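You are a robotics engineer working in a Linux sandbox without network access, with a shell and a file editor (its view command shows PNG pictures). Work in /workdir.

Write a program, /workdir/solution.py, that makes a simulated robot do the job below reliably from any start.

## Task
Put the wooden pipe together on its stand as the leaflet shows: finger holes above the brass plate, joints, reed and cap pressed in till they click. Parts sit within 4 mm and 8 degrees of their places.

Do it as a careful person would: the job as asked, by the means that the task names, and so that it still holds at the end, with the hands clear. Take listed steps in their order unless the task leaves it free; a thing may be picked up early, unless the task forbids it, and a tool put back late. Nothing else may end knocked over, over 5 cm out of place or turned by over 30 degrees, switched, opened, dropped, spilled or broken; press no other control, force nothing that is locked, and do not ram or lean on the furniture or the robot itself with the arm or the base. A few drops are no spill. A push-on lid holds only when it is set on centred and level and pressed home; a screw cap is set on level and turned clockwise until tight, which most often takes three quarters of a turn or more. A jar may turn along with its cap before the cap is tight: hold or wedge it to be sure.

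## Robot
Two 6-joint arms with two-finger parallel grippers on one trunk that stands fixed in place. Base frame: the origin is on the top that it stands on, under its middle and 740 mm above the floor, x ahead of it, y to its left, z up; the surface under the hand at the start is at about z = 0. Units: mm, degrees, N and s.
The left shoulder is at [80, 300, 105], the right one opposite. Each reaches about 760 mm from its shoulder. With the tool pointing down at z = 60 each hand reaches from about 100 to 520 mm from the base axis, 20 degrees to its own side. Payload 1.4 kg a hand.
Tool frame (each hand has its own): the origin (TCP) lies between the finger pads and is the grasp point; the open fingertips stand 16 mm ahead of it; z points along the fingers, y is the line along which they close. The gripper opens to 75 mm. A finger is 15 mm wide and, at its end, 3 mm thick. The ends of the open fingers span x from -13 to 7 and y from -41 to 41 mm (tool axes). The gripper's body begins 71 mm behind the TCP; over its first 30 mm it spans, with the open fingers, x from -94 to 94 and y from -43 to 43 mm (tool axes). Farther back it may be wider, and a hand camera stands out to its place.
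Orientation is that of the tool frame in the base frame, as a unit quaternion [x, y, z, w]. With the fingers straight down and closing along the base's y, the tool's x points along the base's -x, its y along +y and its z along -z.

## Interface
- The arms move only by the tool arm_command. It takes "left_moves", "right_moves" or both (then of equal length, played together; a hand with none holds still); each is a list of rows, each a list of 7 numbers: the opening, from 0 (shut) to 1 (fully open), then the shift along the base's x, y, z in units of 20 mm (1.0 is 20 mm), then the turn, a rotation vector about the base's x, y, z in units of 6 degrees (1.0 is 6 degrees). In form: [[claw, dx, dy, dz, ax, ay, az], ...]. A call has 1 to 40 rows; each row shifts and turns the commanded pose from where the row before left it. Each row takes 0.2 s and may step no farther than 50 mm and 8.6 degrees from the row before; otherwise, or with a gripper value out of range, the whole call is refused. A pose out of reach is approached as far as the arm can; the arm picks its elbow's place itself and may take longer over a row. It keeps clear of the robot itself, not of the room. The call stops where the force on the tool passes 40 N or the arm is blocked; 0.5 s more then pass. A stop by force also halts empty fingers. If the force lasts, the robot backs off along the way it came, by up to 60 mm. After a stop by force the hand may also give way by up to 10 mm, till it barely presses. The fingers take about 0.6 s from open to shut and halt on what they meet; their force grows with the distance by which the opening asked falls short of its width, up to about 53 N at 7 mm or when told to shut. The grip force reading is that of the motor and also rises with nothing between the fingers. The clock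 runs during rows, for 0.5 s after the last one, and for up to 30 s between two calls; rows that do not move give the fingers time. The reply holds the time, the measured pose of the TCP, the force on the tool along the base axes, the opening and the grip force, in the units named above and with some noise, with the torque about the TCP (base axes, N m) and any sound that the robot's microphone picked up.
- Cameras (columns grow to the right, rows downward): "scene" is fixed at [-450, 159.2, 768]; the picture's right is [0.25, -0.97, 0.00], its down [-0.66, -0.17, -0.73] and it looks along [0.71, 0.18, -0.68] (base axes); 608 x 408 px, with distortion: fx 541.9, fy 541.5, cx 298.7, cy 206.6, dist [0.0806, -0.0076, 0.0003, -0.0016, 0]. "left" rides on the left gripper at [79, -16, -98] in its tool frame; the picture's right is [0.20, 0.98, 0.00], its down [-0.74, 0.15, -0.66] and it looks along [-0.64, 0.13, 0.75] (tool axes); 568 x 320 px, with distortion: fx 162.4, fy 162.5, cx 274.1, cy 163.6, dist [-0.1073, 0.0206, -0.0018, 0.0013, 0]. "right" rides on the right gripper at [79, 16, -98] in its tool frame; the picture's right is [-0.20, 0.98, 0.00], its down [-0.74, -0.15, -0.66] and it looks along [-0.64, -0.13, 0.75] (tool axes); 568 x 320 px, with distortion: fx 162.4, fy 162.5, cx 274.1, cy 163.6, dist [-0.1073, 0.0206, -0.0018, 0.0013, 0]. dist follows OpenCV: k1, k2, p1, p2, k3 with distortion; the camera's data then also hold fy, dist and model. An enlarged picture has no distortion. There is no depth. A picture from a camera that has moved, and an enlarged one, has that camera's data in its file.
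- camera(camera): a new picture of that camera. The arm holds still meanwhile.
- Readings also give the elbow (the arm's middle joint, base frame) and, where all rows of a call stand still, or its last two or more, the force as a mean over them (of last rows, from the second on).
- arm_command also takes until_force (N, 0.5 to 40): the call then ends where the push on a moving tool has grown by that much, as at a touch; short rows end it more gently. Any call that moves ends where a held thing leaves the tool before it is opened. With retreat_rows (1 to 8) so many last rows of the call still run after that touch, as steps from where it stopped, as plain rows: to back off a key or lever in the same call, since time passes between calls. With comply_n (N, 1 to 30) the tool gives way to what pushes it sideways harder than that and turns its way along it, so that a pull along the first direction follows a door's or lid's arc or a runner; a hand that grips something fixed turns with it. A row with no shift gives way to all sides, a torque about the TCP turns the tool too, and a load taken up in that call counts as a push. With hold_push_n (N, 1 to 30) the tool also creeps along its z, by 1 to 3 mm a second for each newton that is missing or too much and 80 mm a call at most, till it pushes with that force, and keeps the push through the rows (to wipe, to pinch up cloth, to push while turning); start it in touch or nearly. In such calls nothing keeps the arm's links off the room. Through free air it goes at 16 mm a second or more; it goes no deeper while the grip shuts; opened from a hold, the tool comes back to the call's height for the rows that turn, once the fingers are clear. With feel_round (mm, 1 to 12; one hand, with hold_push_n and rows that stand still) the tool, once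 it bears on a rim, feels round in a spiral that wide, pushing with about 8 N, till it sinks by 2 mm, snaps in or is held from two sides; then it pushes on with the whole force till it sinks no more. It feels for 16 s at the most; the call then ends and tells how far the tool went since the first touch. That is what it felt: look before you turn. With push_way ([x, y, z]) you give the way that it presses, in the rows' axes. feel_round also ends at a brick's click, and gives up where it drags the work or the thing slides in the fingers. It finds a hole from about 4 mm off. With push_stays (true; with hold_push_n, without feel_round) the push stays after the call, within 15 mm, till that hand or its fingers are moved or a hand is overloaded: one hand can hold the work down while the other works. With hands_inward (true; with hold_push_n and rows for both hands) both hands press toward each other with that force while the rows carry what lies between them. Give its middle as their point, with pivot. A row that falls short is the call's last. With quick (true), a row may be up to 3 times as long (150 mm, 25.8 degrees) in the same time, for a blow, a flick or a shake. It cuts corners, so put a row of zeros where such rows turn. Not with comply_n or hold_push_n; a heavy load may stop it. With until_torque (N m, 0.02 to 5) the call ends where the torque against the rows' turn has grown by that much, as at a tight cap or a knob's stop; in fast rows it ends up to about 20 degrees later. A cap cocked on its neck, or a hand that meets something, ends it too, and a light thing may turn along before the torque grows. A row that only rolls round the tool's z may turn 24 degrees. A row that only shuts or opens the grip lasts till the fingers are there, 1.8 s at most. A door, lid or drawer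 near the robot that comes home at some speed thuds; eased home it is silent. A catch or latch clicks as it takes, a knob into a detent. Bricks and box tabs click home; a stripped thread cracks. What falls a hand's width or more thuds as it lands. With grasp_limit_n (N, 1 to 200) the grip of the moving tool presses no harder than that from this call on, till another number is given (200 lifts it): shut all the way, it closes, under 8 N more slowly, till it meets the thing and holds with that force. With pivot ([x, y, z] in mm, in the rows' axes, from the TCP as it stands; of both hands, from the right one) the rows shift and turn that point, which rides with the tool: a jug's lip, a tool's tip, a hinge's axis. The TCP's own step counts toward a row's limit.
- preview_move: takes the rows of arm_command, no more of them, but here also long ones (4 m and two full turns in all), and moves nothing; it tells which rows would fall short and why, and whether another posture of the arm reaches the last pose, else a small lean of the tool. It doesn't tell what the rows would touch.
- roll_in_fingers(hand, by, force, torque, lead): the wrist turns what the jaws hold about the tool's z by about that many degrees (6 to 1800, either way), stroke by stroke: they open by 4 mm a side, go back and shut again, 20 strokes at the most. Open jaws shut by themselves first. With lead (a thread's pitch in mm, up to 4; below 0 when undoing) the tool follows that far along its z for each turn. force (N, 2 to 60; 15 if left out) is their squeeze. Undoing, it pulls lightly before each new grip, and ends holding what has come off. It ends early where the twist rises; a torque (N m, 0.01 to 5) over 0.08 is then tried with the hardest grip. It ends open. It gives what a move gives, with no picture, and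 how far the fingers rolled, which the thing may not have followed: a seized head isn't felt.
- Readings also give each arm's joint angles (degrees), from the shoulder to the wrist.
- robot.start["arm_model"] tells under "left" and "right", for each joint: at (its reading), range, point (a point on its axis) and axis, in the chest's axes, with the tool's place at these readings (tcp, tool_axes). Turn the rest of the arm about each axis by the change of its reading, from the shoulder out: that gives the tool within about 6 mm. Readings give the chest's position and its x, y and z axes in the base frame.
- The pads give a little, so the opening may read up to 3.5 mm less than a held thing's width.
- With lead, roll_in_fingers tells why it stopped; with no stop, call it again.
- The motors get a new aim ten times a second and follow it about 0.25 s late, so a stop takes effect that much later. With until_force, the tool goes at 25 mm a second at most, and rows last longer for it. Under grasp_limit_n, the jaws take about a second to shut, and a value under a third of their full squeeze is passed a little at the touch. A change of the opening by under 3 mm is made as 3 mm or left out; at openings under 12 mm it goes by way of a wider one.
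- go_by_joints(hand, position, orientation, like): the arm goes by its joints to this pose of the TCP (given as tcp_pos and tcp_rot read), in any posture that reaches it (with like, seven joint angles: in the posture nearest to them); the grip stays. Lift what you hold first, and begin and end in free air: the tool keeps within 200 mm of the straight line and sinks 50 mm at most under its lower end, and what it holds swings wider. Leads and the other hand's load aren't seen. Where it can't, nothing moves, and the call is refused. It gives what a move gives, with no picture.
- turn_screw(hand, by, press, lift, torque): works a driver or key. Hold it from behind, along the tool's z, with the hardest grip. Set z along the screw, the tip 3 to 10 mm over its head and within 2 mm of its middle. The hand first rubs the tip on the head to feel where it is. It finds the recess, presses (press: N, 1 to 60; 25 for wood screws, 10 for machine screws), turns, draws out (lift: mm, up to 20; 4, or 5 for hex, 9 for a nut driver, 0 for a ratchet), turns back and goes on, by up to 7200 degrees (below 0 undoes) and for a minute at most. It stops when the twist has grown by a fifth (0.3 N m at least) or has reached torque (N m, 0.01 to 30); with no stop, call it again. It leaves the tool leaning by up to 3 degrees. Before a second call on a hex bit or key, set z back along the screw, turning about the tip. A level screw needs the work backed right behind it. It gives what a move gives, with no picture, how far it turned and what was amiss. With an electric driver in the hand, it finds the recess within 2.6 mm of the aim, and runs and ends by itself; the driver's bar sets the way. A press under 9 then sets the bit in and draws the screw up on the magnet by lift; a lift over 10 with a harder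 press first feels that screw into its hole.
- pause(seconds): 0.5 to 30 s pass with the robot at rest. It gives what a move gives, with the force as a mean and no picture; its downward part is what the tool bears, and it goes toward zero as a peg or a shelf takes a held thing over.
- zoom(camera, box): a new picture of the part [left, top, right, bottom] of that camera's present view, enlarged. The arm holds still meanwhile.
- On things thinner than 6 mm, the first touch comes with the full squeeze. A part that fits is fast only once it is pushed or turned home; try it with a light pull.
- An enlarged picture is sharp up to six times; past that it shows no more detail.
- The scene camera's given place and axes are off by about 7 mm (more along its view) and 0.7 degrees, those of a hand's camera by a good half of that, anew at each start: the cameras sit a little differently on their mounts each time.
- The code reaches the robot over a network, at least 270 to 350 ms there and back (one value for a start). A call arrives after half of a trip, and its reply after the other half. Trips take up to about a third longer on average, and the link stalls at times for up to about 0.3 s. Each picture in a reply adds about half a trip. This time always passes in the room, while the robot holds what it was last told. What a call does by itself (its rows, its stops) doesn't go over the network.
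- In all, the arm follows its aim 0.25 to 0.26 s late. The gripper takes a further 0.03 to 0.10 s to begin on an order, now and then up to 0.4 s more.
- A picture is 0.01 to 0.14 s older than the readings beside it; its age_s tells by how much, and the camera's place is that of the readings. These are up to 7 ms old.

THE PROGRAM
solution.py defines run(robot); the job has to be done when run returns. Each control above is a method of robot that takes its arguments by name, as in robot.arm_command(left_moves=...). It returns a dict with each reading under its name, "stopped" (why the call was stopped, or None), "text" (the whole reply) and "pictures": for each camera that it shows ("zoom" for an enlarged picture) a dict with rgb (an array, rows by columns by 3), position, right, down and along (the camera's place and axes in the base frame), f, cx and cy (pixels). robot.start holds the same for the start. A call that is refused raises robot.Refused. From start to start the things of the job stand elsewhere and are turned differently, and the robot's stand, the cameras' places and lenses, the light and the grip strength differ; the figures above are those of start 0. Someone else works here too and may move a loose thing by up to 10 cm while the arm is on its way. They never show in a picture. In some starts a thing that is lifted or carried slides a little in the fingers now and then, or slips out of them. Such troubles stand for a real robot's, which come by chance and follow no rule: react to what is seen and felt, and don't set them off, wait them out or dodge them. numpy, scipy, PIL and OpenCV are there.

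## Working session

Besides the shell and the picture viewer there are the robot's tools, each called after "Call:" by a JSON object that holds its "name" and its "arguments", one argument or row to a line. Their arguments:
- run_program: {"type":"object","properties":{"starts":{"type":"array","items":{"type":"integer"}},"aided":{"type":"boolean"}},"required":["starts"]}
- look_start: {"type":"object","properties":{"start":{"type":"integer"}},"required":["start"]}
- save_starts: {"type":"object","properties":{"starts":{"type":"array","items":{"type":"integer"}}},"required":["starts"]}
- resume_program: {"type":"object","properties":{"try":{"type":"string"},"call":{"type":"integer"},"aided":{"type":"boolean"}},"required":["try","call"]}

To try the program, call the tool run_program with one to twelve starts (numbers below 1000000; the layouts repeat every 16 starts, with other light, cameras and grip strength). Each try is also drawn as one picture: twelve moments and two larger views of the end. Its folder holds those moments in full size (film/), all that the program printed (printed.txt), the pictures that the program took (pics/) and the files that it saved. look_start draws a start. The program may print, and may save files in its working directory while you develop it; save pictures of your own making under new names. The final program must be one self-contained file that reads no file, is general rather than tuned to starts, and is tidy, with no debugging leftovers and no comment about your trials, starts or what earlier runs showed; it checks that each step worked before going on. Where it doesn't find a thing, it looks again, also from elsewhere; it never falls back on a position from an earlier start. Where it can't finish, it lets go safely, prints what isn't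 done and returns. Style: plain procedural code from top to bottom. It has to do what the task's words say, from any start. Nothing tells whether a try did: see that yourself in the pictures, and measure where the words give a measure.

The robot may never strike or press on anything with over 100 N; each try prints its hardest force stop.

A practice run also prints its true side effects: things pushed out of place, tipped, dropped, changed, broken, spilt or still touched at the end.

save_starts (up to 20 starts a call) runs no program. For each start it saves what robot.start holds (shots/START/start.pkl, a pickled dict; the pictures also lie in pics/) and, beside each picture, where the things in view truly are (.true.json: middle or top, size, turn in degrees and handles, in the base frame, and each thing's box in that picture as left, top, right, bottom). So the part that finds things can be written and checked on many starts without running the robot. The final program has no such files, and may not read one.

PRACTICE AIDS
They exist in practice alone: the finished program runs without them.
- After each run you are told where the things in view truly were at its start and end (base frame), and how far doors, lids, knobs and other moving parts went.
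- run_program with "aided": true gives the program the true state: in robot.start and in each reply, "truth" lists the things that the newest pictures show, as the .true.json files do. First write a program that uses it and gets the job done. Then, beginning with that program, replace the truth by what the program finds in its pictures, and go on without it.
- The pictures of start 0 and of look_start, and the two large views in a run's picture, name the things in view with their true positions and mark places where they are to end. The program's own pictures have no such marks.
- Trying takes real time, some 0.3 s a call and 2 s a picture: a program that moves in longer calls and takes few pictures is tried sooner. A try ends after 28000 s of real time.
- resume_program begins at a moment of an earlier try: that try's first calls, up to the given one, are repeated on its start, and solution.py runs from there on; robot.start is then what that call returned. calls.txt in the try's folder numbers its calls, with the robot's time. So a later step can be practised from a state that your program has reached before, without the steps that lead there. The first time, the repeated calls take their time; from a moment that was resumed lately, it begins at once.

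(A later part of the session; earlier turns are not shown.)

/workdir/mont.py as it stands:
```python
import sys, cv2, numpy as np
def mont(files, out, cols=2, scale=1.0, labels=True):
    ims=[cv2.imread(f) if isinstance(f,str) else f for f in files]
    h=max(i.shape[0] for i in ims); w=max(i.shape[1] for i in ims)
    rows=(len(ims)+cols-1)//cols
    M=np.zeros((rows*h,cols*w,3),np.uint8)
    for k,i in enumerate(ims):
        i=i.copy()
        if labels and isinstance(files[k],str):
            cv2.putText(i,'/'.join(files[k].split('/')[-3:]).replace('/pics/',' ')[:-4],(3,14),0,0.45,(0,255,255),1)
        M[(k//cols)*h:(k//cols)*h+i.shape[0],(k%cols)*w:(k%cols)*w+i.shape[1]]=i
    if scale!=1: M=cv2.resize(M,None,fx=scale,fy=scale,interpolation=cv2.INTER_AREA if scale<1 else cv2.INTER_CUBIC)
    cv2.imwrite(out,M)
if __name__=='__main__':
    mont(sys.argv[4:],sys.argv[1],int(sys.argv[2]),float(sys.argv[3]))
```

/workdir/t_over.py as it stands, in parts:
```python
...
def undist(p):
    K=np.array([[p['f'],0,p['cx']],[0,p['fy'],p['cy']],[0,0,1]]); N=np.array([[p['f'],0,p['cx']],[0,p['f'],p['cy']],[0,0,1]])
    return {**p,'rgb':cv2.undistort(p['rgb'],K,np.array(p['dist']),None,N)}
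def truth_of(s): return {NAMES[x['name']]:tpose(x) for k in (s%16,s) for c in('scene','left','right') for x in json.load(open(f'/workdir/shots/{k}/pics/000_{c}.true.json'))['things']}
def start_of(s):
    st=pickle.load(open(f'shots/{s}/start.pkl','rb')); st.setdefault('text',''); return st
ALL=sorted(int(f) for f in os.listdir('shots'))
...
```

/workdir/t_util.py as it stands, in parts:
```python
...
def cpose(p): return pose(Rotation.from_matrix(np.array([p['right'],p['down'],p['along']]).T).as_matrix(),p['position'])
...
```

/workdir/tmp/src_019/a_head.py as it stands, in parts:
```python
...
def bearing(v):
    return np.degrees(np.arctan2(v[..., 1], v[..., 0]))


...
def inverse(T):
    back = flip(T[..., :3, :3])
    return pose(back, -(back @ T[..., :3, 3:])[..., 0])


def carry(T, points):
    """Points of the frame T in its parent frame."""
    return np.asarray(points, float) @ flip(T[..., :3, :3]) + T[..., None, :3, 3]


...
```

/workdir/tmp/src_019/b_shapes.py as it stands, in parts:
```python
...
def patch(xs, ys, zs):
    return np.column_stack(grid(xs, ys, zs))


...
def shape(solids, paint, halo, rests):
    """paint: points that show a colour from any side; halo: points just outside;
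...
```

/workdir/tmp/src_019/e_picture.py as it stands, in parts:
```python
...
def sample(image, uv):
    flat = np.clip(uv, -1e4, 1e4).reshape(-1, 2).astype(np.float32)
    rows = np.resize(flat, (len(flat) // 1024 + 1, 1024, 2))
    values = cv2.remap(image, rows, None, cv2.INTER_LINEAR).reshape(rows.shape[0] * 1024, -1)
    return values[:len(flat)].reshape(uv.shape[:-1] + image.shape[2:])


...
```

```bash
cd /workdir && cat src/m_fit.py; cat harness.py; cat tmp/sol_full.py tmp/sol_res.py t_base.py ed.py
```

```text
# ---------------------------------------------------------------- fitting the parts

def height_of(w, name):
    return place_of(w, name)[2, 3] - place_of(w, STEPS[name].on)[2, 3]


def tool_for(w, name, height, yaw, aside=(0, 0)):
    return shift(*aside, 0) @ place_for(w, name, height, yaw) @ inverse(spot_of(w, name).pose)


def line_up(w, name, yaw, height):
    """Brings the held part exactly over its place."""
    on = STEPS[name].on
    for _ in range(5):
        rim = place_for(w, name, SHAPES[on].height)
        if not holding(w, name) or not check(w, [name, on], carry(rim, sleeve(22, -16, 26 + height - SHAPES[on].height))):
            return False
        tool = tool_for(w, name, height, yaw)
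        miss = np.linalg.norm(gap(tool, true_tool(w, w.joints))[:2])
        dbg('miss', gap(tool, true_tool(w, w.joints)))  #DEV
        if not reach(w, tool, 4):
            return False
        if miss < 1.5:
            break
    return miss < 4


def bear_down(w, most, depth):
    """Pushes straight down, harder and harder, till a click, a force or a depth. The soft joints get aims to suit."""
    start, trim, clicked = true_tool(w, w.joints), solve_joints(w.aimed, w.base) - w.joints, set(w.clicked)
    goal, rest, effort = w.joints, np.clip(w.force[Z], -2, 2), torques(w, w.joints)
    for force in np.arange(2.5, 1.15 * most, 2.5):
        aimed = goal + trim + force * effort * (GIVE + FLEX)
        done = leeway(aimed) > -2 and strain(w, as_read(w, aimed)) < 0.96 and command(w, [aimed], 4)
        load = w.force[Z] - rest
        bent = w.joints - load * effort * FLEX
        sunk = start[2, 3] - true_tool(w, bent)[2, 3]
        goal = joints_for(w, shift(0, 0, -sunk) @ start)
        trim += (goal - bent) * [0.2, 0.2, 0.2, 0.6, 0.6, 0.6]
        dbg('bear', force, gap(true_tool(w, bent), start), 'F', w.force, 'w', w.opening, done, 'strain', strain(w, w.aimed))  #DEV
        if not done or w.clicked > clicked or sunk > depth or load > most + 2:
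            break
    command(w, np.linspace(solve_joints(w.aimed, w.base), goal, 5)[1:], 4)
    dbg('eased', gap(true_tool(w, w.joints), start), 'F', w.force)  #DEV


def lower(w, tool):
    """Lets the hand straight down to a pose, or till the part meets something."""
    left, lead = true_tool(w, w.joints)[2, 3] - tool[2, 3], 0.8 * lag(w)
    while left > 0.5:
        lead[2] = np.clip(0.6 * lag(w)[2], -2.5, 2.5)
        done = command(w, [joints_for(w, shift(0, 0, max(left - 3.5, 0)) @ tool)], 2, lead)
        before, left = left, true_tool(w, w.joints)[2, 3] - tool[2, 3]
        dbg('lower', gap(true_tool(w, w.joints), tool), 'F', w.force)  #DEV
        if not done or before - left < 1 or w.force[2] > 8:
            break


def ease_down(w, name, yaw, top, bottom):
    """Lowers the held part from over the height top to bottom. Where it catches, it is tried a little aside."""
    for aside in np.r_[[[0, 0]] * 2, ring(1.2, 0, 4)[:, :2], ring(2.2, 0, 6)[:, :2]]:
        if not line_up(w, name, yaw, top + 6):
            return False
        reach(w, tool_for(w, name, top + 1.5, yaw, aside), 3, 0.35)
        lower(w, tool_for(w, name, bottom, yaw, aside))
        if height_of(w, name) > bottom + 1.5:
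            bear_down(w, 3, height_of(w, name) - bottom)
        dbg('inserted', name, height_of(w, name), aside)  #DEV
        if height_of(w, name) < top - 4:
            return True
        straight(w, tool_for(w, name, top + 6, yaw), 4)
    return False


def insert(w, name, yaw):
    """Sets the held part into or onto its place, as far as it goes lightly. The cap has to pass the reed first."""
    rule = STEPS[name]
    rim = SHAPES[rule.on].height
    if name == "cap":
        note(w, rule.on, place_of(w, rule.on), ON_PIPE)  # this high up, only the view from here is exact enough
        if not ease_down(w, name, yaw, rule.entry, rim + 6):
            return False
    return ease_down(w, name, yaw, rim, rule.seat)


def press_home(w, name):
    """Presses the held part in till it clicks."""
    if name not in w.clicked:
        bear_down(w, 32, height_of(w, name) - STEPS[name].seat + 4)


def leave_on_pipe(w, name):
    """Lets go of a part on the pipe. It can't be lower than its seat, however far the fingers slid."""
    height = max(STEPS[name].seat, height_of(w, name))
    note(w, name, place_for(w, name, height, yaw_of(place_of(w, name))), ON_PIPE)
    back_off(w, name)


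def set_down(w, name, T):
    """Puts the held part down gently at T, on the table or in the rack."""
    if not travel(w, joints_for(w, shift(0, 0, 40) @ T @ inverse(spot_of(w, name).pose))) or not holding(w, name):
        return
    check(w, [name])
    tool = T @ inverse(spot_of(w, name).pose)
    reach(w, shift(0, 0, 22 if name in RACKED else 6) @ tool, 5)
    lower(w, shift(0, 0, -1) @ tool)
    note(w, name, T, ON_TABLE)
    back_off(w, name)


def let_go(w, name):
    """Lets the held part down where it is, till it rests on something, and opens the fingers."""
    lower(w, shift(0, 0, -corners_of(w, name)[:, 2].min()) @ true_tool(w, w.joints))
    note(w, name, place_of(w, name), ON_PIPE)
    back_off(w, name)


def bring(w, name, plan):
    """Carries a part from where it lies to the pipe, or else to where it is easier to take."""
    rule = STEPS[name]
    if not take(w, name, plan.grip):
        return
    origin = place_of(w, name)
    if origin[2, 2] < 0.7 and name in HOLES:
        w.faced.discard(name)  # a lying joint may have rolled
    straight(w, shift(0, 0, 40) @ true_tool(w, w.joints), 6)
    if holding(w, name):
        check(w, [name])
        if plan.relay is not None:
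            set_down(w, name, plan.relay)
        elif (travel(w, joints_for(w, tool_for(w, name, rule.entry + 20, plan.yaw))) and holding(w, name)
              and check(w, [name]) and insert(w, name, plan.yaw)):
            if name == "cap" or (name == "reed" and steady(plan.grip) and abs(facing_error(w, name, plan.yaw)) < 3):
                press_home(w, name)
            leave_on_pipe(w, name)
    if spot_of(w, name).held and holding(w, name):
        straight(w, shift(0, 0, max(0, rule.entry + 20 - height_of(w, name)) * on_pipe(w, name, 50)) @ true_tool(w, w.joints), 4)
        for T in [origin, *free_places(w, name, origin)[:20]]:
            if spot_of(w, name).held and holding(w, name):
                set_down(w, name, T)
    if spot_of(w, name).held and holding(w, name):
        let_go(w, name)
    if spot_of(w, name).held:
        print("The", name, "slipped out of the fingers.")
        forget(w, name)


def move_stand(w, distance):
    """Sets the stand about that much farther from the arm."""
    T, turns = place_of(w, "stand"), np.arange(-50, 51, 10)
    places = shift(*(distance * turn(Z, bearing(T[:3, 3] - w.base[:3, 3]) + turns)[:, :3, 0]).T) @ T
    gaps = room_for(w, "stand", places)
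    place = places[np.argmax(np.minimum(gaps, 25) + 60 * np.cos(np.radians(turns)) - 1000 * (gaps < 6))]
    grips = grasps("stand", AZIMUTHS).reshape(-1, 4, 4)
    merit = ease(w, "stand", T, grips, 15) + ease(w, "stand", place, grips, 15) + 2 * strength(w, T @ grips)
    dbg('room', gaps, merit.max(), place)  #DEV
    if gaps.max() >= 6 and np.isfinite(merit.max()) and take(w, "stand", grips[merit.argmax()]):
        held = inverse(spot_of(w, "stand").pose)
        if straight(w, shift(0, 0, 12) @ T @ held, 3):
            reach(w, shift(0, 0, 12) @ place @ held, 4)
        now = place_of(w, "stand")
        now[2, 3] = 0
        lower(w, now @ held)
        note(w, "stand", shift(*now[:3, 3]) @ turn(Z, yaw_of(now)), ON_TABLE)
        back_off(w, "stand")


def make_room(w):
    """Makes sure where the stand is, and that the arm has room to get over the pipe; false if it is not found."""
    for _ in range(3):
        if not locate(w, "stand"):
            return False
        distance = np.linalg.norm((place_of(w, "stand") - w.base)[:2, 3])
        if distance > 235 or "stand" in w.handled:
            break
        move_stand(w, max(42, 220 - distance))
    return True


def measure_facing(w, names):
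    """Looks at upright joints from round about, till it is sure which way their finger holes face."""
    target = np.mean([middle_of(w, name) for name in names], axis=0)
    near, yaws = bearing(w.base[:3, 3] - target), {name: [] for name in names}
    for view, side in enumerate((0, 100, -100, 50)):
        unsure = [name for name, found in yaws.items()
                  if (np.abs(wrap(np.diff(found))) > 2.5).all() and (found or view < 2 or name not in w.faced)]
        if not unsure:
            break
        azimuth = yaw_of(place_of(w, unsure[-1])) - 90 + side / 5 if unsure[-1] in w.faced else near + side
        if go_look(w, target, 140 + 30 * len(names), from_side(target, azimuth, 20)):
            for name in unsure:
                for camera in (w.hand, "scene"):
                    pic = picture(w, corners_of(w, name, 8), camera)
                    if recheck(w, pic, name) and find_holes(w, pic, name):
                        yaws[name].append(yaw_of(place_of(w, name)))
    for name, found in yaws.items():
        if found:
            spin_estimate(w, name, np.median(wrap(np.array(found) - found[-1])))
    dbg('yaws', *[np.array(found) for found in yaws.values()], 'stand', yaw_of(place_of(w, "stand")))  #DEV


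def stroke(w, name, angle):
    """Turns an upright part where it stands, by the angle or by as much of it as the arm can."""
    T = place_of(w, name)
    grips = grasps(name, AZIMUTHS)
    each, merit, merits = ease(w, name, T, grips, 0, any_side=True), ease(w, name, T, grips, 0), []
    for count in range(1, int(abs(angle) // 10) + 2):
        merit = np.minimum(merit, np.roll(each, -count * int(np.sign(angle)), 0))
        merits.append(merit + min(10 * count, abs(angle)) / 40 + 1.5 * (10 * count > abs(angle) - 1))
    count, i, k = np.unravel_index(np.argmax(merits), np.shape(merits))
    angle = np.clip(angle, -10 * (count + 1), 10 * (count + 1))
    dbg('stroke', angle, np.max(merits), 'az', AZIMUTHS[i], 'tilt', np.degrees(np.arccos(-grips[0, k, 2, 2])))  #DEV
    if not np.isfinite(np.max(merits)) or not take(w, name, grips[i, k]):
        return False
    axis = shift(*middle_of(w, name))
    start = true_tool(w, w.joints)
    tools = axis @ turn(Z, np.linspace(0, angle, int(abs(angle) / 3.5) + 3)) @ inverse(axis) @ start
    while len(tools) > 1 and not in_reach(w, joints_for(w, tools)):
        w.refused.append(joints_for(w, tools[-1]))
        tools = tools[:len(tools) * 2 // 3]
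    if command(w, joints_for(w, tools), lead=0.5 * lag(w)):
        home_in(w, tools[-1])
    dbg('turned', gap(true_tool(w, w.joints), tools[-1]), 'F', w.force)  #DEV
    if name in w.clicked:
        for other in w.clicked - {name}:
            spin_estimate(w, other, gap(true_tool(w, w.joints), start)[5])
    note(w, name, place_of(w, name), ON_PIPE)
    back_off(w, name)
    return True


def face(w, name):
    """Turns a joint on the pipe till its finger holes are over the plate, or the reed till its flat side is."""
    for _ in range(10 if name in HOLES else 3):
        if name in HOLES:
            measure_facing(w, sorted({"thick joint", name}, reverse=True))
        error = facing_error(w, name, yaw_of(place_of(w, name))) if name in w.faced else 100
        dbg('facing error', error)  #DEV
        if abs(error) < (2 if name in HOLES else 4):
            return True
        stroke(w, name, error)
        if name == "reed":
            inspect(w, name, 20)
    return False


def take_in_place(w, name):
    """Takes a part on the pipe so that the hand can press it down."""
    T, grips = place_of(w, name), grasps(name, AZIMUTHS).reshape(-1, 4, 4)
    merit = ease(w, name, T, grips, 0) + strength(w, T @ grips)
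    dbg('in place', merit.max(), 'tilt', np.degrees(np.arccos(-grips[merit.argmax(), 2, 2])))  #DEV
    return np.isfinite(merit.max()) and take(w, name, grips[merit.argmax()])


def on_pipe(w, name, play=None):
    """Whether a part is thought to be upright on the pipe, no more than play above its seat."""
    if name not in STEPS or name not in w.things or STEPS[name].on not in w.things:
        return False
    T, play = place_of(w, name), play or (25 if STEPS[name].clicks else 3)
    miss = gap(T, place_for(w, name, STEPS[name].seat))
    return np.linalg.norm(miss[:2]) < 13 and -4 < miss[2] < play and T[2, 2] > 0.95


def locate(w, name):
    """Makes sure where a loose thing is, and searches for it if it has gone."""
    for attempt in range(4):
        centre = w.lost[name][:3, 3] if name in w.lost else np.mean(w.table, axis=0)
        if name not in w.things and name in w.handled & set(STEPS):
            seat = place_for(w, name, STEPS[name].seat + 4 * STEPS[name].clicks)
            if np.linalg.norm(centre[:2] - seat[:2, 3]) < 30:  # it may have dropped into its place
                note(w, name, seat, ON_PIPE)
                if inspect(w, name, 20) and on_pipe(w, name):
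                    return True
                forget(w, name)
        if name not in w.things and name in RACKED:
            locate(w, "rack")
        if name not in w.things and not search(w, SHAPES, centre, 120 * (1 + attempt), 14):
            w.handled.add(name)
        if name in w.things:
            if inspect(w, name):
                return True
            forget(w, name)
    return False


def turn_aside(w, angles):
    """Turns the pipe on its peg, if need be, till its finger holes face away from the arm by one of these angles."""
    for _ in range(3):
        T = place_of(w, "thick joint")
        excess = min(wrap(angles + bearing(w.base[:3, 3] - T[:3, 3]) + 90 - yaw_of(T)), key=abs)
        if abs(excess) < 10:
            break
        stroke(w, "thick joint", excess)
        measure_facing(w, ["thick joint"])


def fetch(w, name):
    """Finds a part and brings it to the pipe. A part in the rack is first turned there, so that it arrives facing right."""
    for _ in range(10):
        if not locate(w, name) or on_pipe(w, name):
            return
        racked = name in RACKED and place_of(w, name)[2, 2] > 0.7
        if racked and name in HOLES:
            measure_facing(w, [name])
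        if racked and name not in w.faced and stroke(w, name, 120):
            continue
        plan = plan_carry(w, name)
        if plan and racked and plan.relay is None and name in w.faced:
            error = facing_error(w, name, plan.yaw)
            if abs(error) > 1 and stroke(w, name, error):
                continue
        if plan:
            bring(w, name, plan)
        if on_pipe(w, name):
            return
        if name == "bell" and not make_room(w):
            return


def fit_part(w, name):
    """One step of the leaflet, tried till it is seen to be done."""
    w.part, clicks = name, STEPS[name].clicks
    if name in RACKED:  # the slim joint's holes have to show, and the fingers need the reed's flat sides
        turn_aside(w, np.array([-105, -75, 75, 105]) if name == "reed" else np.arange(-120, 121, 10))
    for _ in range(7):
        if not on_pipe(w, name):
            fetch(w, name)
            if not on_pipe(w, name):
                return False
        if not inspect(w, name, 20):
            if name not in w.clicked:
                forget(w, name)
            continue
        dbg('on pipe', name, gap(place_of(w, name), place_for(w, name, STEPS[name].seat))[:3], 'tilt', np.degrees(np.arccos(min(place_of(w, name)[2, 2], 1))))  #DEV
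        if on_pipe(w, name, 6 if clicks else 3) and (name in w.clicked or not clicks):
            return not clicks or face(w, "thick joint")
        w.clicked.discard(name)
        if clicks and on_pipe(w, name) and (name == "cap" or face(w, name) or name == "reed") and take_in_place(w, name):
            press_home(w, name)
            leave_on_pipe(w, name)
    return False


def lean_of(w):
    return (middle_of(w, "cap") - middle_of(w, "stand")) * [1, 1, 0]


def straighten(w):
    """The joints have some play: moves the top of the pipe till it is seen to stand over the peg."""
    inspect(w, "stand")
    beyond = np.zeros(3)  # the pipe springs back part of the way
    for tolerance in (2, 2.2, 2.4, 2.6, 2.8, 3, 3.4, 3.8):
        seen = inspect(w, "cap", 20)
        dbg('lean', lean_of(w), 'beyond', beyond)  #DEV
        if seen and np.linalg.norm(lean_of(w)) < tolerance:
            return True
        if seen and take_in_place(w, "cap"):
            beyond = np.clip(0.7 * beyond + 0.6 * lean_of(w), -5, 5)
            reach(w, shift(*-lean_of(w) - beyond) @ true_tool(w, w.joints), 2, 0.4)
            dbg('straightened', lean_of(w), w.force)  #DEV
            reach(w, shift(*-lean_of(w)) @ true_tool(w, w.joints), 2, 0.4)
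            note(w, "cap", place_of(w, "cap"), ON_PIPE)
            back_off(w, "cap")
    return False
"development harness: traces pipe.py, logs replies, keeps snapshots and checkpoints"
import sys,pickle,time,copy,traceback,os
import numpy as np, cv2
import pipe as P
from dev import Log
from types import SimpleNamespace
np.set_printoptions(suppress=True,linewidth=250,precision=1,floatmode='fixed')
cv2.setNumThreads(1)
NAMES={'pipe stand':'stand','joint rack':'rack','pipe bell':'bell','wide ferrule':'wide ferrule','narrow ferrule':'narrow ferrule','thick pipe joint':'thick joint','slim pipe joint':'slim joint','cane reed':'reed','reed cap':'cap','leaflet':'leaflet'}
def tpose(t): return P.shift(*t['centre'])@P.turn(2,t['yaw'])@P.turn(1,t['tilt'])@P.shift(0,0,-t['size'][2]/2)
def brief(v):
    if isinstance(v,SimpleNamespace): return '' if hasattr(v,'robot') else '<pic>' if hasattr(v,'rgb') else '<ns>'
    if isinstance(v,np.ndarray): return 'T'+str(v[:3,3]) if v.shape==(4,4) else str(v) if v.size<9 else 'arr%s'%(v.shape,)
    if isinstance(v,(float,np.floating)): return '%.2f'%v
    if isinstance(v,dict): return '{..}'
    if isinstance(v,(list,tuple)): return '['+','.join(brief(a) for a in v[:10])+']'
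    if callable(v): return 'fn'
    return str(v)
class H:
    def __init__(s,robot,traced,quiet=(),checkpoints=(),base=0):
        s.R=Log(robot); s.f=open('trace.txt','w'); s.depth=0; s.snaps={}; s.w=None; s.base=base; s.t0=time.process_time(); P.dbg=s.dbg; s.known={}
        for n in traced: s.trace(n,n in quiet,n in checkpoints)
        for n in('observe','discover'): s.snap(n)
        pic=P.picture
        def picture(w,*a,**k):
            p=pic(w,*a,**k); p.index=len(s.R.items)-1; s.shot(w,p); return p
        P.picture=picture
    def now(s): return next((r['t'] for n,k,r,t in s.R.items[::-1] if 't' in r),0)
    def dbg(s,*a): print('%4d %6.1f '%(s.base+len(s.R.items)-1,s.now())+'  '*s.depth+' '.join(brief(v) for v in a),file=s.f,flush=True)
    def trace(s,name,quiet,check):
        f=getattr(P,name)
        def g(*a,**k):
            if a and isinstance(a[0],SimpleNamespace) and hasattr(a[0],'robot'): s.w=a[0]
            if check: s.check(s.w,name)
            args=','.join(x for x in [brief(v) for v in a]+['%s=%s'%(n,brief(v)) for n,v in k.items()] if x)
            if not quiet: s.dbg(name+'('+args+')')
            s.depth+=1
            try: r=f(*a,**k)
            finally: s.depth-=1
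            if quiet: s.dbg(name+'('+args+')','->',r)
            elif r is not None: s.dbg(' ->',r)
            return r
        setattr(P,name,g)
    def shot(s,w,p):
        s.snaps[p.index]=SimpleNamespace(**{k:v for k,v in vars(w).items() if k not in('robot','sightings','spots','things','random','lenses')},things={n:i for i,n in enumerate(w.things)},spots=[copy.copy(P.spot_of(w,n)) for n in w.things],sightings=[])
    def snap(s,name):
        f=getattr(P,name)
        def g(w,pic,*a,**k):
            r=f(w,pic,*a,**k); s.shot(w,pic); return r
        setattr(P,name,g)
    def check(s,w,tag=''):
        n=s.base+len(s.R.items)-1; r=w.robot; w.robot=None; pickle.dump(w,open('w_%d.pkl'%n,'wb')); w.robot=r; s.dbg('CHECKPOINT',n,tag)
    def truth(s):
        for n,k,r,t in s.R.items:
            for x in r.get('truth') or []: s.known[NAMES[x['name']]]=tpose(x)
        return s.known
    def compare(s,w):
        tr=s.truth(); names=[n for n in w.things if n in tr and n not in('leaflet',)]
        if len(names)<2: return
        a=np.array([P.carry(P.place_of(w,n),[P.SHAPES[n].middle])[0] for n in names]); b=np.array([P.carry(tr[n],[P.SHAPES[n].middle])[0] for n in names])
        ok=np.linalg.norm(a-b,axis=1)<50
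        if ok.sum()<2: ok[:]=True
        u,v=a[ok]-a[ok].mean(0),b[ok]-b[ok].mean(0); ang=np.degrees(np.arctan2((u[:,0]*v[:,1]-u[:,1]*v[:,0]).sum(),(u[:,:2]*v[:,:2]).sum()))
        A=P.shift(*b[ok].mean(0)[:2],0)@P.turn(2,ang)@P.shift(*-a[ok].mean(0)[:2],0); out=[]
        for n in P.SHAPES:
            if n not in w.things: out.append(n[:5]+' MISSING'); continue
            if n not in tr: continue
            T=A@P.place_of(w,n); m=[P.SHAPES[n].middle]; d=P.carry(T,m)[0]-P.carry(tr[n],m)[0]
            out.append('%s %.1f/%.1f t%.0f'%(n[:5],np.linalg.norm(d[:2]),d[2],np.degrees(np.arccos(np.clip(T[:3,2]@tr[n][:3,2],-1,1))))+(' y%.0f'%P.gap(T,tr[n])[5] if n in('stand','rack','leaflet','reed') else ''))
        s.dbg('VS TRUTH','|'.join(out)); return '|'.join(out)
    def close(s):
        s.dbg('END cpu %.0f'%(time.process_time()-s.t0)); s.R.save(); pickle.dump(s.snaps,open('snaps.pkl','wb'))
def resume(path,call,h):
    w=pickle.load(open('/workdir/runs/%s/w_%d.pkl'%(path,call),'rb')); w.robot=h.R; h.w=w; h.base=call; return w
import sys; sys.path.insert(0,'/workdir')
from harness import *
TR='survey search calibrate make_room fit_part fetch locate inspect bring take line_up insert set_down leave_on_pipe measure_facing stroke face take_in_place press_home straighten turn_aside step_back let_go forget'.split(); Q='go_look travel observe'.split()
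def run(robot):
    h=H(robot,TR+Q,quiet=Q,checkpoints=['fit_part','face','take_in_place','make_room','straighten'])
    try: h.check(P.run(h.R))
    except Exception: h.dbg(traceback.format_exc()); print(traceback.format_exc()[-400:])
    h.close()
import sys; sys.path.insert(0,'/workdir')
from harness import *
TR='survey search calibrate make_room fit_part fetch locate inspect bring take line_up insert set_down leave_on_pipe measure_facing stroke face take_in_place press_home straighten turn_aside step_back let_go forget'.split(); Q='go_look travel observe'.split()
RUN,CALL,FIRST='015_start14',500,'reed'
def run(robot):
    h=H(robot,TR+Q,quiet=Q,checkpoints=['fit_part','face','take_in_place','make_room','straighten'])
    try:
        w=resume(RUN,CALL,h); names=list(P.STEPS)
        for n in names[names.index(FIRST):]:
            if not P.fit_part(w,n): print('failed',n); break
        else: print('straight',P.straighten(w))
        P.step_back(w); h.check(w)
    except Exception: h.dbg(traceback.format_exc()); print(traceback.format_exc()[-400:])
    h.close()
import re,glob,sys
def build(out='pipe.py',final=False):
    s=''.join(open(f).read().rstrip('\n')+'\n\n\n' for f in sorted(glob.glob('/workdir/src/*.py')))
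    if final: s=''.join(l for l in s.splitlines(True) if not l.rstrip().endswith('#DEV'))
    else: s+='def dbg(*a): pass\n'
    open('/workdir/'+out,'w').write(s.rstrip('\n')+'\n')
if __name__=='__main__':
    build()
    if 'final' in sys.argv: build('solution.py',True)
def sub(p,a,b):
    import glob
    p=glob.glob('/workdir/src/'+p+'*.py')[0]; s=open(p).read(); assert s.count(a)==1,(p,s.count(a),a); open(p,'w').write(s.replace(a,b))
def func(p,name,new):
    "replace a top-level function"
    import glob,re
    p=glob.glob('/workdir/src/'+p+'*.py')[0]; s=open(p).read().rstrip('\n')+'\n'; m=re.search(r'^def '+name+r'\(.*?(?=^\S|\Z)',s,re.S|re.M); assert m,name
    s=s[:m.start()]+(new.strip('\n')+'\n\n\n' if new.strip() else '')+s[m.end():]; open(p,'w').write(s.rstrip('\n')+'\n')
```

```bash
cd /workdir && cat t_over.py t_view.py show.py t_util.py; ls runs | tail -15; ls runs/019_start36 | head -30; df -h . | tail -1
```

```text
"the first look on all saved starts"
from t_util import *
import glob,os,pipe
from multiprocessing import Pool
def undist(p):
    K=np.array([[p['f'],0,p['cx']],[0,p['fy'],p['cy']],[0,0,1]]); N=np.array([[p['f'],0,p['cx']],[0,p['f'],p['cy']],[0,0,1]])
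    return {**p,'rgb':cv2.undistort(p['rgb'],K,np.array(p['dist']),None,N)}
def truth_of(s): return {NAMES[x['name']]:tpose(x) for k in (s%16,s) for c in('scene','left','right') for x in json.load(open(f'/workdir/shots/{k}/pics/000_{c}.true.json'))['things']}
def start_of(s):
    st=pickle.load(open(f'shots/{s}/start.pkl','rb')); st.setdefault('text',''); return st
ALL=sorted(int(f) for f in os.listdir('shots'))
def work(s):
    st=start_of(s); tr=truth_of(s); hand='left' if tr['stand'][1,3]>0 else 'right'; log=[]; pipe.dbg=lambda *a: log.append(a)
    R=SimpleNamespace(start=st,zoom=lambda camera,box:{'pictures':{'zoom':undist(st['pictures'][camera])}})
    w=begin(R,hand); c=overview(w); res={}
    for n in('leaflet','stand','rack','bell'):
        m=[a[2] for a in log if a[0]=='seek' and a[1]==n]
        e=np.linalg.norm(middle_of(w,n)-carry(tr[n],[SHAPES[n].middle if n!='leaflet' else [0,0,133]])[0]) if n in w.things and n in tr else -1 if n in w.things else None
        res[n]=(e,m[-1] if m else 0)
    return s,res,c[1]*w.base[1,3]>0
if __name__=='__main__':
    with Pool(2) as p: R=p.map(work,ALL)
    for n in('leaflet','stand','rack','bell'):
        print(n,'found',sum(r[n][0] is not None and r[n][0]<70 for s,r,ok in R),'WRONG',[(s,round(r[n][0]),round(float(r[n][1]),2)) for s,r,ok in R if r[n][0] is not None and r[n][0]>70],'missed',sorted((s%16,s) for s,r,ok in R if r[n][0] is None) if n in('leaflet','stand') else '')
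    print('wrong hand',[s for s,r,ok in R if not ok])
from t_over import *
ims=[]
for s in map(int,sys.argv[1:]):
    im=start_of(s)['pictures']['scene']['rgb'][...,::-1].copy(); cv2.putText(im,'%d (%d)'%(s,s%16),(5,25),0,.9,(0,0,255),2); ims.append(im)
mont(ims,'tmp/m.png',4,.8)
"python3 show.py RUN i j k ... : overlays of the pictures with these call numbers (a-b: range)"
from t_util import *
def shots(run):
    it=load('runs/'+run); sn=pickle.load(open(f'runs/{run}/snaps.pkl','rb')); return it,sn
def get(it,sn,i):
    w=sn[i]; return w,read_picture(w,it[i][2]['pictures']['zoom'],it[i][1]['camera']!='scene')
if __name__=='__main__':
    run=sys.argv[1]; it,sn=shots(run); opt=dict(a.split('=') for a in sys.argv[2:] if '=' in a); base=int(open(f'runs/{run}/trace.txt').readline().split()[0]) if 'rel' in opt else 0
    want=[]
    for a in sys.argv[2:]:
        if '=' not in a: lo,hi=(a.split('-')*2)[:2]; want+=[i for i in sorted(sn) if int(lo)<=i+base<=int(hi)]
    ims=[]; k=float(opt.get('k',1))
    for i in want or sorted(sn):
        w,pic=get(it,sn,i); im=draw(w,pic,[] if 'raw' in opt else None,k=max(k,1),c=(0,255,0),balls='balls' in opt); im=cv2.resize(im,None,fx=320*max(k,1)/im.shape[0],fy=320*max(k,1)/im.shape[0],interpolation=cv2.INTER_AREA); im=cv2.copyMakeBorder(im,0,0,0,max(0,int(568*max(k,1))-im.shape[1]),0)
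        cv2.putText(im,str(i+base),(5,25),0,.9,(0,0,255),2); ims.append(im)
    mont(ims,'tmp/m.png',int(opt.get('c',3)),min(k,1))
import sys,pickle,json; sys.path.insert(0,'/workdir')
import numpy as np, cv2
import pipe as P
from pipe import *
from dev import load
from mont import mont
np.set_printoptions(suppress=True,linewidth=220,precision=1,sign=' ',floatmode='fixed')
cv2.setNumThreads(1)
NAMES={'pipe stand':'stand','joint rack':'rack','pipe bell':'bell','wide ferrule':'wide ferrule','narrow ferrule':'narrow ferrule','thick pipe joint':'thick joint','slim pipe joint':'slim joint','cane reed':'reed','reed cap':'cap','leaflet':'leaflet'}
def tpose(t):
    n=NAMES[t['name']]; return shift(*t['centre'])@turn(Z,t['yaw'])@turn(Y,t['tilt'])@shift(0,0,-t['size'][2]/2)
def truth(s):
    return {NAMES[x['name']]:tpose(x) for c in('scene','left','right') for x in json.load(open(f'/workdir/shots/{s%16}/pics/000_{c}.true.json'))['things']}
def cpose(p): return pose(Rotation.from_matrix(np.array([p['right'],p['down'],p['along']]).T).as_matrix(),p['position'])
def rpose(r,h): return pose(Rotation.from_quat(r[h+'_tcp_rot']).as_matrix(),r[h+'_tcp_pos'])
def world(start,h):
    side=1 if h=='left' else -1; w=SimpleNamespace(hand=h,side=side,base=shift(60,300*side,105),errors=ERRORS.copy(),spread=np.diag(ERROR_SPREAD**2),spots=[],things={},lost={},sightings=[],opening=75,idle=np.zeros((0,4)))
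    w.mount=inverse(rpose(start,h))@cpose(start['pictures'][h]); w.scene=cpose(start['pictures']['scene']); w.joints=solve_joints(rpose(start,h),w.base); return w
def dots(im,uv,c,k=1,r=.7):
    for a,b in (uv+.5)*k-.5:
        if abs(a)<1e4 and abs(b)<1e4: cv2.circle(im,(int(a*16),int(b*16)),int(r*16),c,-1,cv2.LINE_AA,4)
def draw(w,pic,names=None,k=1,balls=False,im=None,seen=None,c=(255,0,0)):
    if im is None: im=cv2.resize(pic.rgb[...,::-1],None,fx=k,fy=k,interpolation=cv2.INTER_CUBIC)
    C=camera_of(w,pic.joints,pic.by_hand)
    for n in (w.things if names is None else names):
        S=expect(w,pic,spot_of(w,n))[0] if seen is None else seen
        pts,d,sh=shown_edges(w,pic,n,S); dots(im,pixels(pic,carry(S,pts)),c,k)
    if balls:
        B=robot_balls(w,pic.joints,pic.opening); c=carry(inverse(C),B[:,:3])
        for p,uv,r in zip(c,pixels(pic,c),B[:,3]):
            if p[2]>r+10: cv2.circle(im,tuple(int(v*k) for v in uv),int(k*r*pic.focal/p[2]),(0,255,0),1,cv2.LINE_AA)
    return im
018_start29
018_start30
018_start31
019_start24
019_start25
019_start26
019_start27
019_start34
019_start35
019_start36
019_start37
019_start39
019_start44
019_start45
019_start46
calls.txt
film
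film.png
log.pkl
pics
printed.txt
snaps.pkl
solution.py
trace.txt
w_154.pkl
w_207.pkl
w_275.pkl
w_332.pkl
w_355.pkl
w_363.pkl
w_408.pkl
w_462.pkl
w_474.pkl
w_498.pkl
w_531.pkl
w_59.pkl
w_65.pkl
w_715.pkl
w_87.pkl
/dev/vda        252G  8.4G   73G  11% /
```

```bash
cd /workdir && python3 t_base.py && cat > t_leaf.py <<'E'
from t_over import *
for s in range(16):
    tr=truth_of(s); L=tr['leaflet']; cams=np.array([start_of(k)['pictures']['scene']['position'] for k in ALL if k%16==s])
    print(s,'leaflet',L[:3,3],'yaw %.0f'%bearing(L[:3,0]),'stand',tr['stand'][:2,3],'yaw %.0f'%bearing(tr['stand'][:3,0]),'cams',cams.min(0),cams.max(0))
E
OMP_NUM_THREADS=1 python3 t_leaf.py
```

```text
0 leaflet [ 549.0   69.0    0.5] yaw -137 stand [ 430.0  289.0] yaw 40 cams [-776.9   55.6  647.1] [  288.7  1021.0  1377.4]
1 leaflet [ 524.0   63.0    0.5] yaw -138 stand [ 402.0  575.0] yaw 90 cams [ 290.2  661.5  704.1] [  727.0  1336.9  1203.0]
2 leaflet [ 453.0   61.0    0.5] yaw -124 stand [ 388.0  554.0] yaw 116 cams [-871.7   87.4  713.4] [  375.0  2284.6  1438.8]
3 leaflet [415.0 -14.0   0.5] yaw -34 stand [ 228.0 -342.0] yaw 116 cams [  503.5 -1358.3   768.9] [ 845.3 -767.0 1452.1]
4 leaflet [ 540.0   73.0    0.5] yaw -125 stand [ 260.0  452.0] yaw -48 cams [-1184.3   -94.4   565.2] [  552.9  1025.2  1126.2]
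5 leaflet [499.0 -82.0   0.5] yaw -61 stand [ 222.0 -395.0] yaw 1 cams [-686.5 -571.4  710.1] [  127.2   275.2  1548.3]
6 leaflet [542.0 -70.0   0.5] yaw -47 stand [ 494.0 -307.0] yaw 127 cams [  344.2 -1276.1   624.8] [ 556.6 -768.1  928.4]
7 leaflet [515.0 -68.0   0.5] yaw -46 stand [ 344.0 -194.0] yaw 119 cams [  367.5 -1476.4   856.5] [  722.6 -1000.7  1447.6]
8 leaflet [560.0 -63.0   0.5] yaw -44 stand [ 299.0 -243.0] yaw 28 cams [  291.5 -1247.5   768.8] [ 722.1 -829.6  900.8]
9 leaflet [ 500.0 -123.0    0.5] yaw -47 stand [ 277.0 -254.0] yaw 155 cams [ -279.1 -1035.5   658.6] [ 642.6 -323.7 1391.8]
10 leaflet [534.0 -92.0   0.5] yaw -47 stand [ 416.0 -286.0] yaw 42 cams [  445.6 -1646.0   653.9] [ 792.1 -873.8 1191.1]
11 leaflet [449.0 -70.0   0.5] yaw -60 stand [ 312.0 -284.0] yaw -49 cams [ -348.6 -1425.4   724.1] [  366.6   143.0  1400.5]Traceback (most recent call last):
  File "/workdir/t_leaf.py", line 3, in <module>
    tr=truth_of(s); L=tr['leaflet']; cams=np.array([start_of(k)['pictures']['scene']['position'] for k in ALL if k%16==s])
                      ~~^^^^^^^^^^^
KeyError: 'leaflet'
```

```bash
cd /workdir && cat > t_cast.py <<'E'
"table colour in each start picture"
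from t_over import *
rows=[]
for s in ALL:
    st=start_of(s); tr=truth_of(s); out=[]
    for c in('scene','left','right'):
        p=undist(st['pictures'][c]); logs=np.log(cv2.GaussianBlur(p['rgb'].astype(np.float32),(0,0),1)+12)
        v=logs@np.array([[1/3,1/3,1/3],[1,-1,0],[0,1,-1]],np.float32).T
        pts=patch(np.arange(150,500,10),np.arange(-400,400,10),0); at=carry(inverse(cpose(p)),pts); uv=at[:,:2]/at[:,2:]*p['f']+[p['cx'],p['cy']]
        ok=(at[:,2]>10)&(uv>5).all(1)&(uv<np.array(v.shape[1::-1])-5).all(1)
        x=sample(v,uv[ok]); 
        # mode
        d=np.linalg.norm(x[::5,None,1:]-x[None,::5,1:],axis=2); k=(d<.04).sum(1).argmax(); m=np.median(x[::5][d[k]<.06],0)
        out.append(m)
    rows.append(np.r_[s,np.ravel(out)])
rows=np.array(rows); np.set_printoptions(precision=2)
for k in range(3): print(np.percentile(rows[:,1+3*k:4+3*k],[0,2,10,50,90,98,100],axis=0).T)
print(rows[np.argsort(rows[:,2])[:6]]); print(rows[np.argsort(rows[:,3])[:6]]); print(rows[np.argsort(-rows[:,2])[:4]]); print(rows[np.argsort(-rows[:,3])[:4]]);print(rows[rows[:,0]==25])
E
OMP_NUM_THREADS=1 python3 t_cast.py
```

```text
[[ 4.21  4.59  4.70  4.85  5.24  5.35  5.40]
 [-0.02 -0.01  0.03  0.15  0.20  0.22  0.24]
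 [-0.02 -0.00  0.04  0.21  0.27  0.29  0.31]]
[[ 4.51  4.55  4.69  4.84  4.98  5.10  5.36]
 [-0.23 -0.02  0.02  0.15  0.20  0.22  0.22]
 [-0.06  0.02  0.08  0.22  0.26  0.28  0.30]]
[[ 4.41  4.52  4.58  4.72  4.92  4.98  5.03]
 [ 0.01  0.05  0.12  0.17  0.22  0.24  0.26]
 [ 0.03  0.13  0.17  0.21  0.27  0.30  0.31]]
[[219.00   5.28  -0.02  -0.01   4.92   0.17   0.21   4.95   0.01   0.03]
 [291.00   5.32  -0.01  -0.01   4.92   0.00   0.09   4.78   0.12   0.18]
 [272.00   5.27  -0.01   0.03   4.84   0.10   0.22   4.70   0.18   0.26]
 [210.00   5.32  -0.01  -0.02   4.80   0.13   0.11   4.61   0.13   0.12]
 [275.00   5.36  -0.00   0.00   4.91   0.00   0.02   4.76   0.15   0.20]
 [285.00   5.40   0.00   0.03   4.53   0.02   0.08   4.76   0.14   0.20]]
[[210.00   5.32  -0.01  -0.02   4.80   0.13   0.11   4.61   0.13   0.12]
 [219.00   5.28  -0.02  -0.01   4.92   0.17   0.21   4.95   0.01   0.03]
 [291.00   5.32  -0.01  -0.01   4.92   0.00   0.09   4.78   0.12   0.18]
 [275.00   5.36  -0.00   0.00   4.91   0.00   0.02   4.76   0.15   0.20]
 [  3.00   5.37   0.02   0.02   4.89   0.01   0.07   4.59   0.22   0.24]
 [267.00   5.27   0.01   0.02   4.65   0.01   0.06   4.72   0.19   0.21]]
[[ 202.00    4.67    0.24    0.26    4.86    0.22    0.23    4.41    0.25    0.27]
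 [ 233.00    4.81    0.24    0.27    4.73    0.17    0.23    4.65    0.26    0.26]
 [ 226.00    4.90    0.22    0.25    5.06    0.16    0.22    4.73    0.21    0.24]
 [ 250.00    4.93    0.22    0.23    4.81    0.18    0.23    4.79    0.24    0.24]]
[[   5.00    4.96    0.20    0.31    4.81    0.19    0.30    4.89    0.21    0.31]
 [ 258.00    4.69    0.20    0.31    4.86    0.20    0.28    4.62    0.22    0.30]
 [ 242.00    4.72    0.21    0.29    4.85    0.20    0.27    4.54    0.21    0.30]
 [ 213.00    4.79    0.19    0.28    4.93    0.14    0.24    4.64    0.03    0.21]]
[[ 25.00   4.93   0.19   0.24   4.98   0.14   0.22   4.68   0.17   0.21]]
```

```bash
cd /workdir && cat t_slip.py; OMP_NUM_THREADS=1 python3 t_slip.py 019 2>&1 | cut -c1-220 | head -30; OMP_NUM_THREADS=1 python3 t_slip.py 018 2>&1 | cut -c1-220 | head -30; grep -c . runs/019_*/calls.txt
```

```text
from t_util import *
import glob
for run in sorted([r for a in sys.argv[1:] for r in glob.glob('runs/%s_*'%a)],key=lambda r:int(r.split('start')[1])):
    try: it=pickle.load(open(run+'/log.pkl','rb'))
    except: continue
    k={}; rel=None; lifts=0
    for i,(n,a,r,t) in enumerate(it):
        tr={NAMES[x['name']]:x for x in r.get('truth') or []}; k.update(tr)
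        if 'reed' in tr and 'slim joint' in tr: rel=wrap(tr['reed']['yaw']-tr['slim joint']['yaw'],180)
        if n=='arm_command' and 'grasp_limit_n' in a: tg=r['t']; h=[x for x in a if x.endswith('_moves')][0][:-6]; pg=np.array(r[h+'_tcp_pos']); lifts+=1; wd=r[h+'_width']
        if 'left the tool' in (r.get('text') or ''):
            row=int(r['text'].split('stopped in row ')[1].split()[0]); R=np.array(a[h+'_moves']); p=np.array(r[h+'_tcp_pos'])
            print('  ',run[5:],'call',i,'grip#',lifts,'w',wd,'t-since-grip %.1f'%(r['t']-tg),'row',row,'/',len(R),'from',pg,'at',p,'v %.0f mm/s %.0f deg/s'%(np.linalg.norm(R[row-1,1:4])*100,np.linalg.norm(R[row-1,4:])*30),'thud' in r['text'])
    print(run[5:],'reed-slim yaw',rel,'grips',lifts)
019_start24 reed-slim yaw -1.0 grips 17
019_start25 reed-slim yaw 35.0 grips 2
   019_start26 call 445 grip# 9 w 22.4 t-since-grip 7.8 row 13 / 25 from [ 496.2 -447.5   81.0] at [ 527.7 -358.6  261.7] v 37 mm/s 20 deg/s True
019_start26 reed-slim yaw -3.0 grips 19
019_start27 reed-slim yaw -1.0 grips 14
019_start34 reed-slim yaw None grips 0
019_start35 reed-slim yaw 1.0 grips 21
   019_start36 call 87 grip# 1 w 32.2 t-since-grip 5.2 row 5 / 8 from [ 390.4  621.8   51.1] at [ 324.7  530.3  137.5] v 175 mm/s 6 deg/s False
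   019_start36 call 647 grip# 14 w 8.0 t-since-grip 89.8 row 6 / 20 from [ 150.3  142.7   50.0] at [ 310.4  111.7  140.7] v 28 mm/s 22 deg/s True
019_start36 reed-slim yaw -49.0 grips 14
019_start37 reed-slim yaw 2.0 grips 16
019_start39 reed-slim yaw -3.0 grips 17
019_start44 reed-slim yaw -3.0 grips 15
019_start45 reed-slim yaw 2.0 grips 12
   019_start46 call 297 grip# 6 w 27.0 t-since-grip 1.8 row 6 / 7 from [ 143.2 -240.4   20.1] at [ 144.3 -240.9   47.6] v 29 mm/s 0 deg/s False
   019_start46 call 549 grip# 14 w 7.9 t-since-grip 7.2 row 14 / 26 from [ 292.8 -534.0   50.8] at [ 404.7 -275.6  267.8] v 108 mm/s 19 deg/s True
019_start46 reed-slim yaw -9.0 grips 14
018_start16 reed-slim yaw 1.0 grips 15
018_start17 reed-slim yaw 1.0 grips 19
   018_start18 call 687 grip# 17 w 23.0 t-since-grip 10.1 row 26 / 26 from [ 226.6  386.0   20.8] at [ 306.5  304.2   56.9] v 37 mm/s 25 deg/s False
   018_start18 call 711 grip# 18 w 22.6 t-since-grip 7.4 row 12 / 32 from [ 409.4  374.4   20.4] at [ 432.7  411.3  151.9] v 37 mm/s 20 deg/s True
018_start18 reed-slim yaw 3.0 grips 18
018_start19 reed-slim yaw -11.0 grips 16
   018_start20 call 95 grip# 1 w 31.8 t-since-grip 6.0 row 6 / 8 from [ 389.9  621.3   51.2] at [ 303.4  503.9  141.9] v 160 mm/s 6 deg/s False
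018_start20 reed-slim yaw 2.0 grips 15
   018_start21 call 624 grip# 12 w 22.6 t-since-grip 42.2 row 32 / 32 from [ 252.7 -239.2   22.3] at [ 260.0 -238.2   68.1] v 31 mm/s 19 deg/s False
018_start21 reed-slim yaw 1.0 grips 15
   018_start22 call 105 grip# 1 w 32.1 t-since-grip 2.2 row 7 / 7 from [ 351.1 -214.5   42.6] at [ 350.8 -213.6   81.5] v 29 mm/s 0 deg/s False
018_start22 reed-slim yaw -2.0 grips 18
018_start23 reed-slim yaw 17.0 grips 16
   018_start28 call 388 grip# 7 w 27.3 t-since-grip 2.4 row 7 / 7 from [ 218.0  436.8   22.0] at [ 219.2  437.0   61.7] v 29 mm/s 0 deg/s False
018_start28 reed-slim yaw -6.0 grips 12
018_start29 reed-slim yaw 1.0 grips 17
018_start30 reed-slim yaw -2.0 grips 18
018_start31 reed-slim yaw 2.0 grips 15
runs/019_start24/calls.txt:769
runs/019_start25/calls.txt:382
runs/019_start26/calls.txt:833
runs/019_start27/calls.txt:663
runs/019_start34/calls.txt:8
runs/019_start35/calls.txt:916
runs/019_start36/calls.txt:715
runs/019_start37/calls.txt:734
runs/019_start39/calls.txt:785
runs/019_start44/calls.txt:734
runs/019_start45/calls.txt:700
runs/019_start46/calls.txt:614
```

```bash
cd /workdir && cat t_slide.py | head -30; sed -n '1,2000p' runs/019_start36/trace.txt | awk '$1>=584 && $1<=604' | cut -c1-200
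```

```text
"slides of held parts: change of the true centre in the read tool frame between two calls"
from t_util import *
import glob
for run in sorted([r for a in sys.argv[1:] for r in glob.glob('runs/%s_*'%a)],key=lambda r:int(r.split('start')[1])):
    try: it=pickle.load(open(run+'/log.pkl','rb'))
    except: continue
    held=None; out=[]
    for i,(n,a,r,t) in enumerate(it):
        if n!='arm_command': continue
        h=[x for x in a if x.endswith('_moves')][0][:-6]; tr={NAMES[x['name']]:x for x in r.get('truth') or []}; T=rpose(r,h)
        if 'grasp_limit_n' in a and tr:
            held=min(tr,key=lambda m:np.linalg.norm(np.subtract(tr[m]['centre'],T[:3,3]))+(100 if m=='leaflet' else 0)+abs(HOLDS[m].width-1.5-r[h+'_width'])*8 if m in HOLDS else 1e9); last=None
        elif a[h+'_moves'][0][0]>0: held=None
        if held and held in tr:
            p=carry(inverse(T),[tr[held]['centre']])[0]
            if 'left the tool' in r['text']: out.append('%d %s LEFT'%(i,held)); held=None; continue
            if last is not None and np.linalg.norm(p-last[0])>6 and abs(r[h+'_ft_force'][2])<6 and abs(last[2])<6: out.append('%d %s %s w %.1f->%.1f'%(i,held,(T[:3,:3]@(p-last[0])).round().astype(int),last[1],r[h+'_width']))
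            last=(p,r[h+'_width'],r[h+'_ft_force'][2])
    if out: print(run[5:],'; '.join(out))
 585  887.4         travel([-17.3 -27.7 140.5  72.1  46.8 102.4]) -> True
 586  887.4         recheck reed hand 1.30 1.30 184 surprise 2.23 [-0.2  0.1  0.4 -0.0  0.1  0.2]
 593  897.5         gripped 8.00 [ 0.8  1.2  0.5  0.1 -0.5 -0.2]
 593  897.5        -> True
 594  899.8       forget(reed)
 594  899.8     locate(reed)
 594  899.8       locate(rack)
 594  899.8         inspect(rack)
 596  902.4             travel([-23.6 -28.9 129.2  77.2  21.8  79.3]) -> True
 596  902.4           go_look([152.9 198.1  12.1],219.86,fn) -> True
 597  902.4           recheck rack hand 1.27 1.35 150 surprise 5.57 [-0.2  0.0  0.1 -0.0 -0.1 -0.0]
 599  906.9             travel([-49.3 -29.3 129.5  62.8  16.3 -16.7]) -> True
 599  906.9           go_look([152.6 198.1  12.1],219.86,fn) -> True
 600  906.9           recheck rack hand 1.35 1.24 157 surprise 1.81 [-0.2 -0.1 -0.1  0.1  0.1 -0.0]
 600  906.9          -> True
 600  906.9        -> True
 600  906.9       search({..},[144.3 139.0 -21.5],120,14)
 602  914.1           travel([-70.5 -16.2 108.5  77.7  10.5 101.1]) -> True
 602  914.1         go_look([160.0 120.0   0.0],280,fn) -> True
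 603  914.1         observe(<pic>) -> [rack]
 603  914.1         seek reed 0.93 0.55 0.17 0.30 1.00 T[91.2 33.5  4.8]
```

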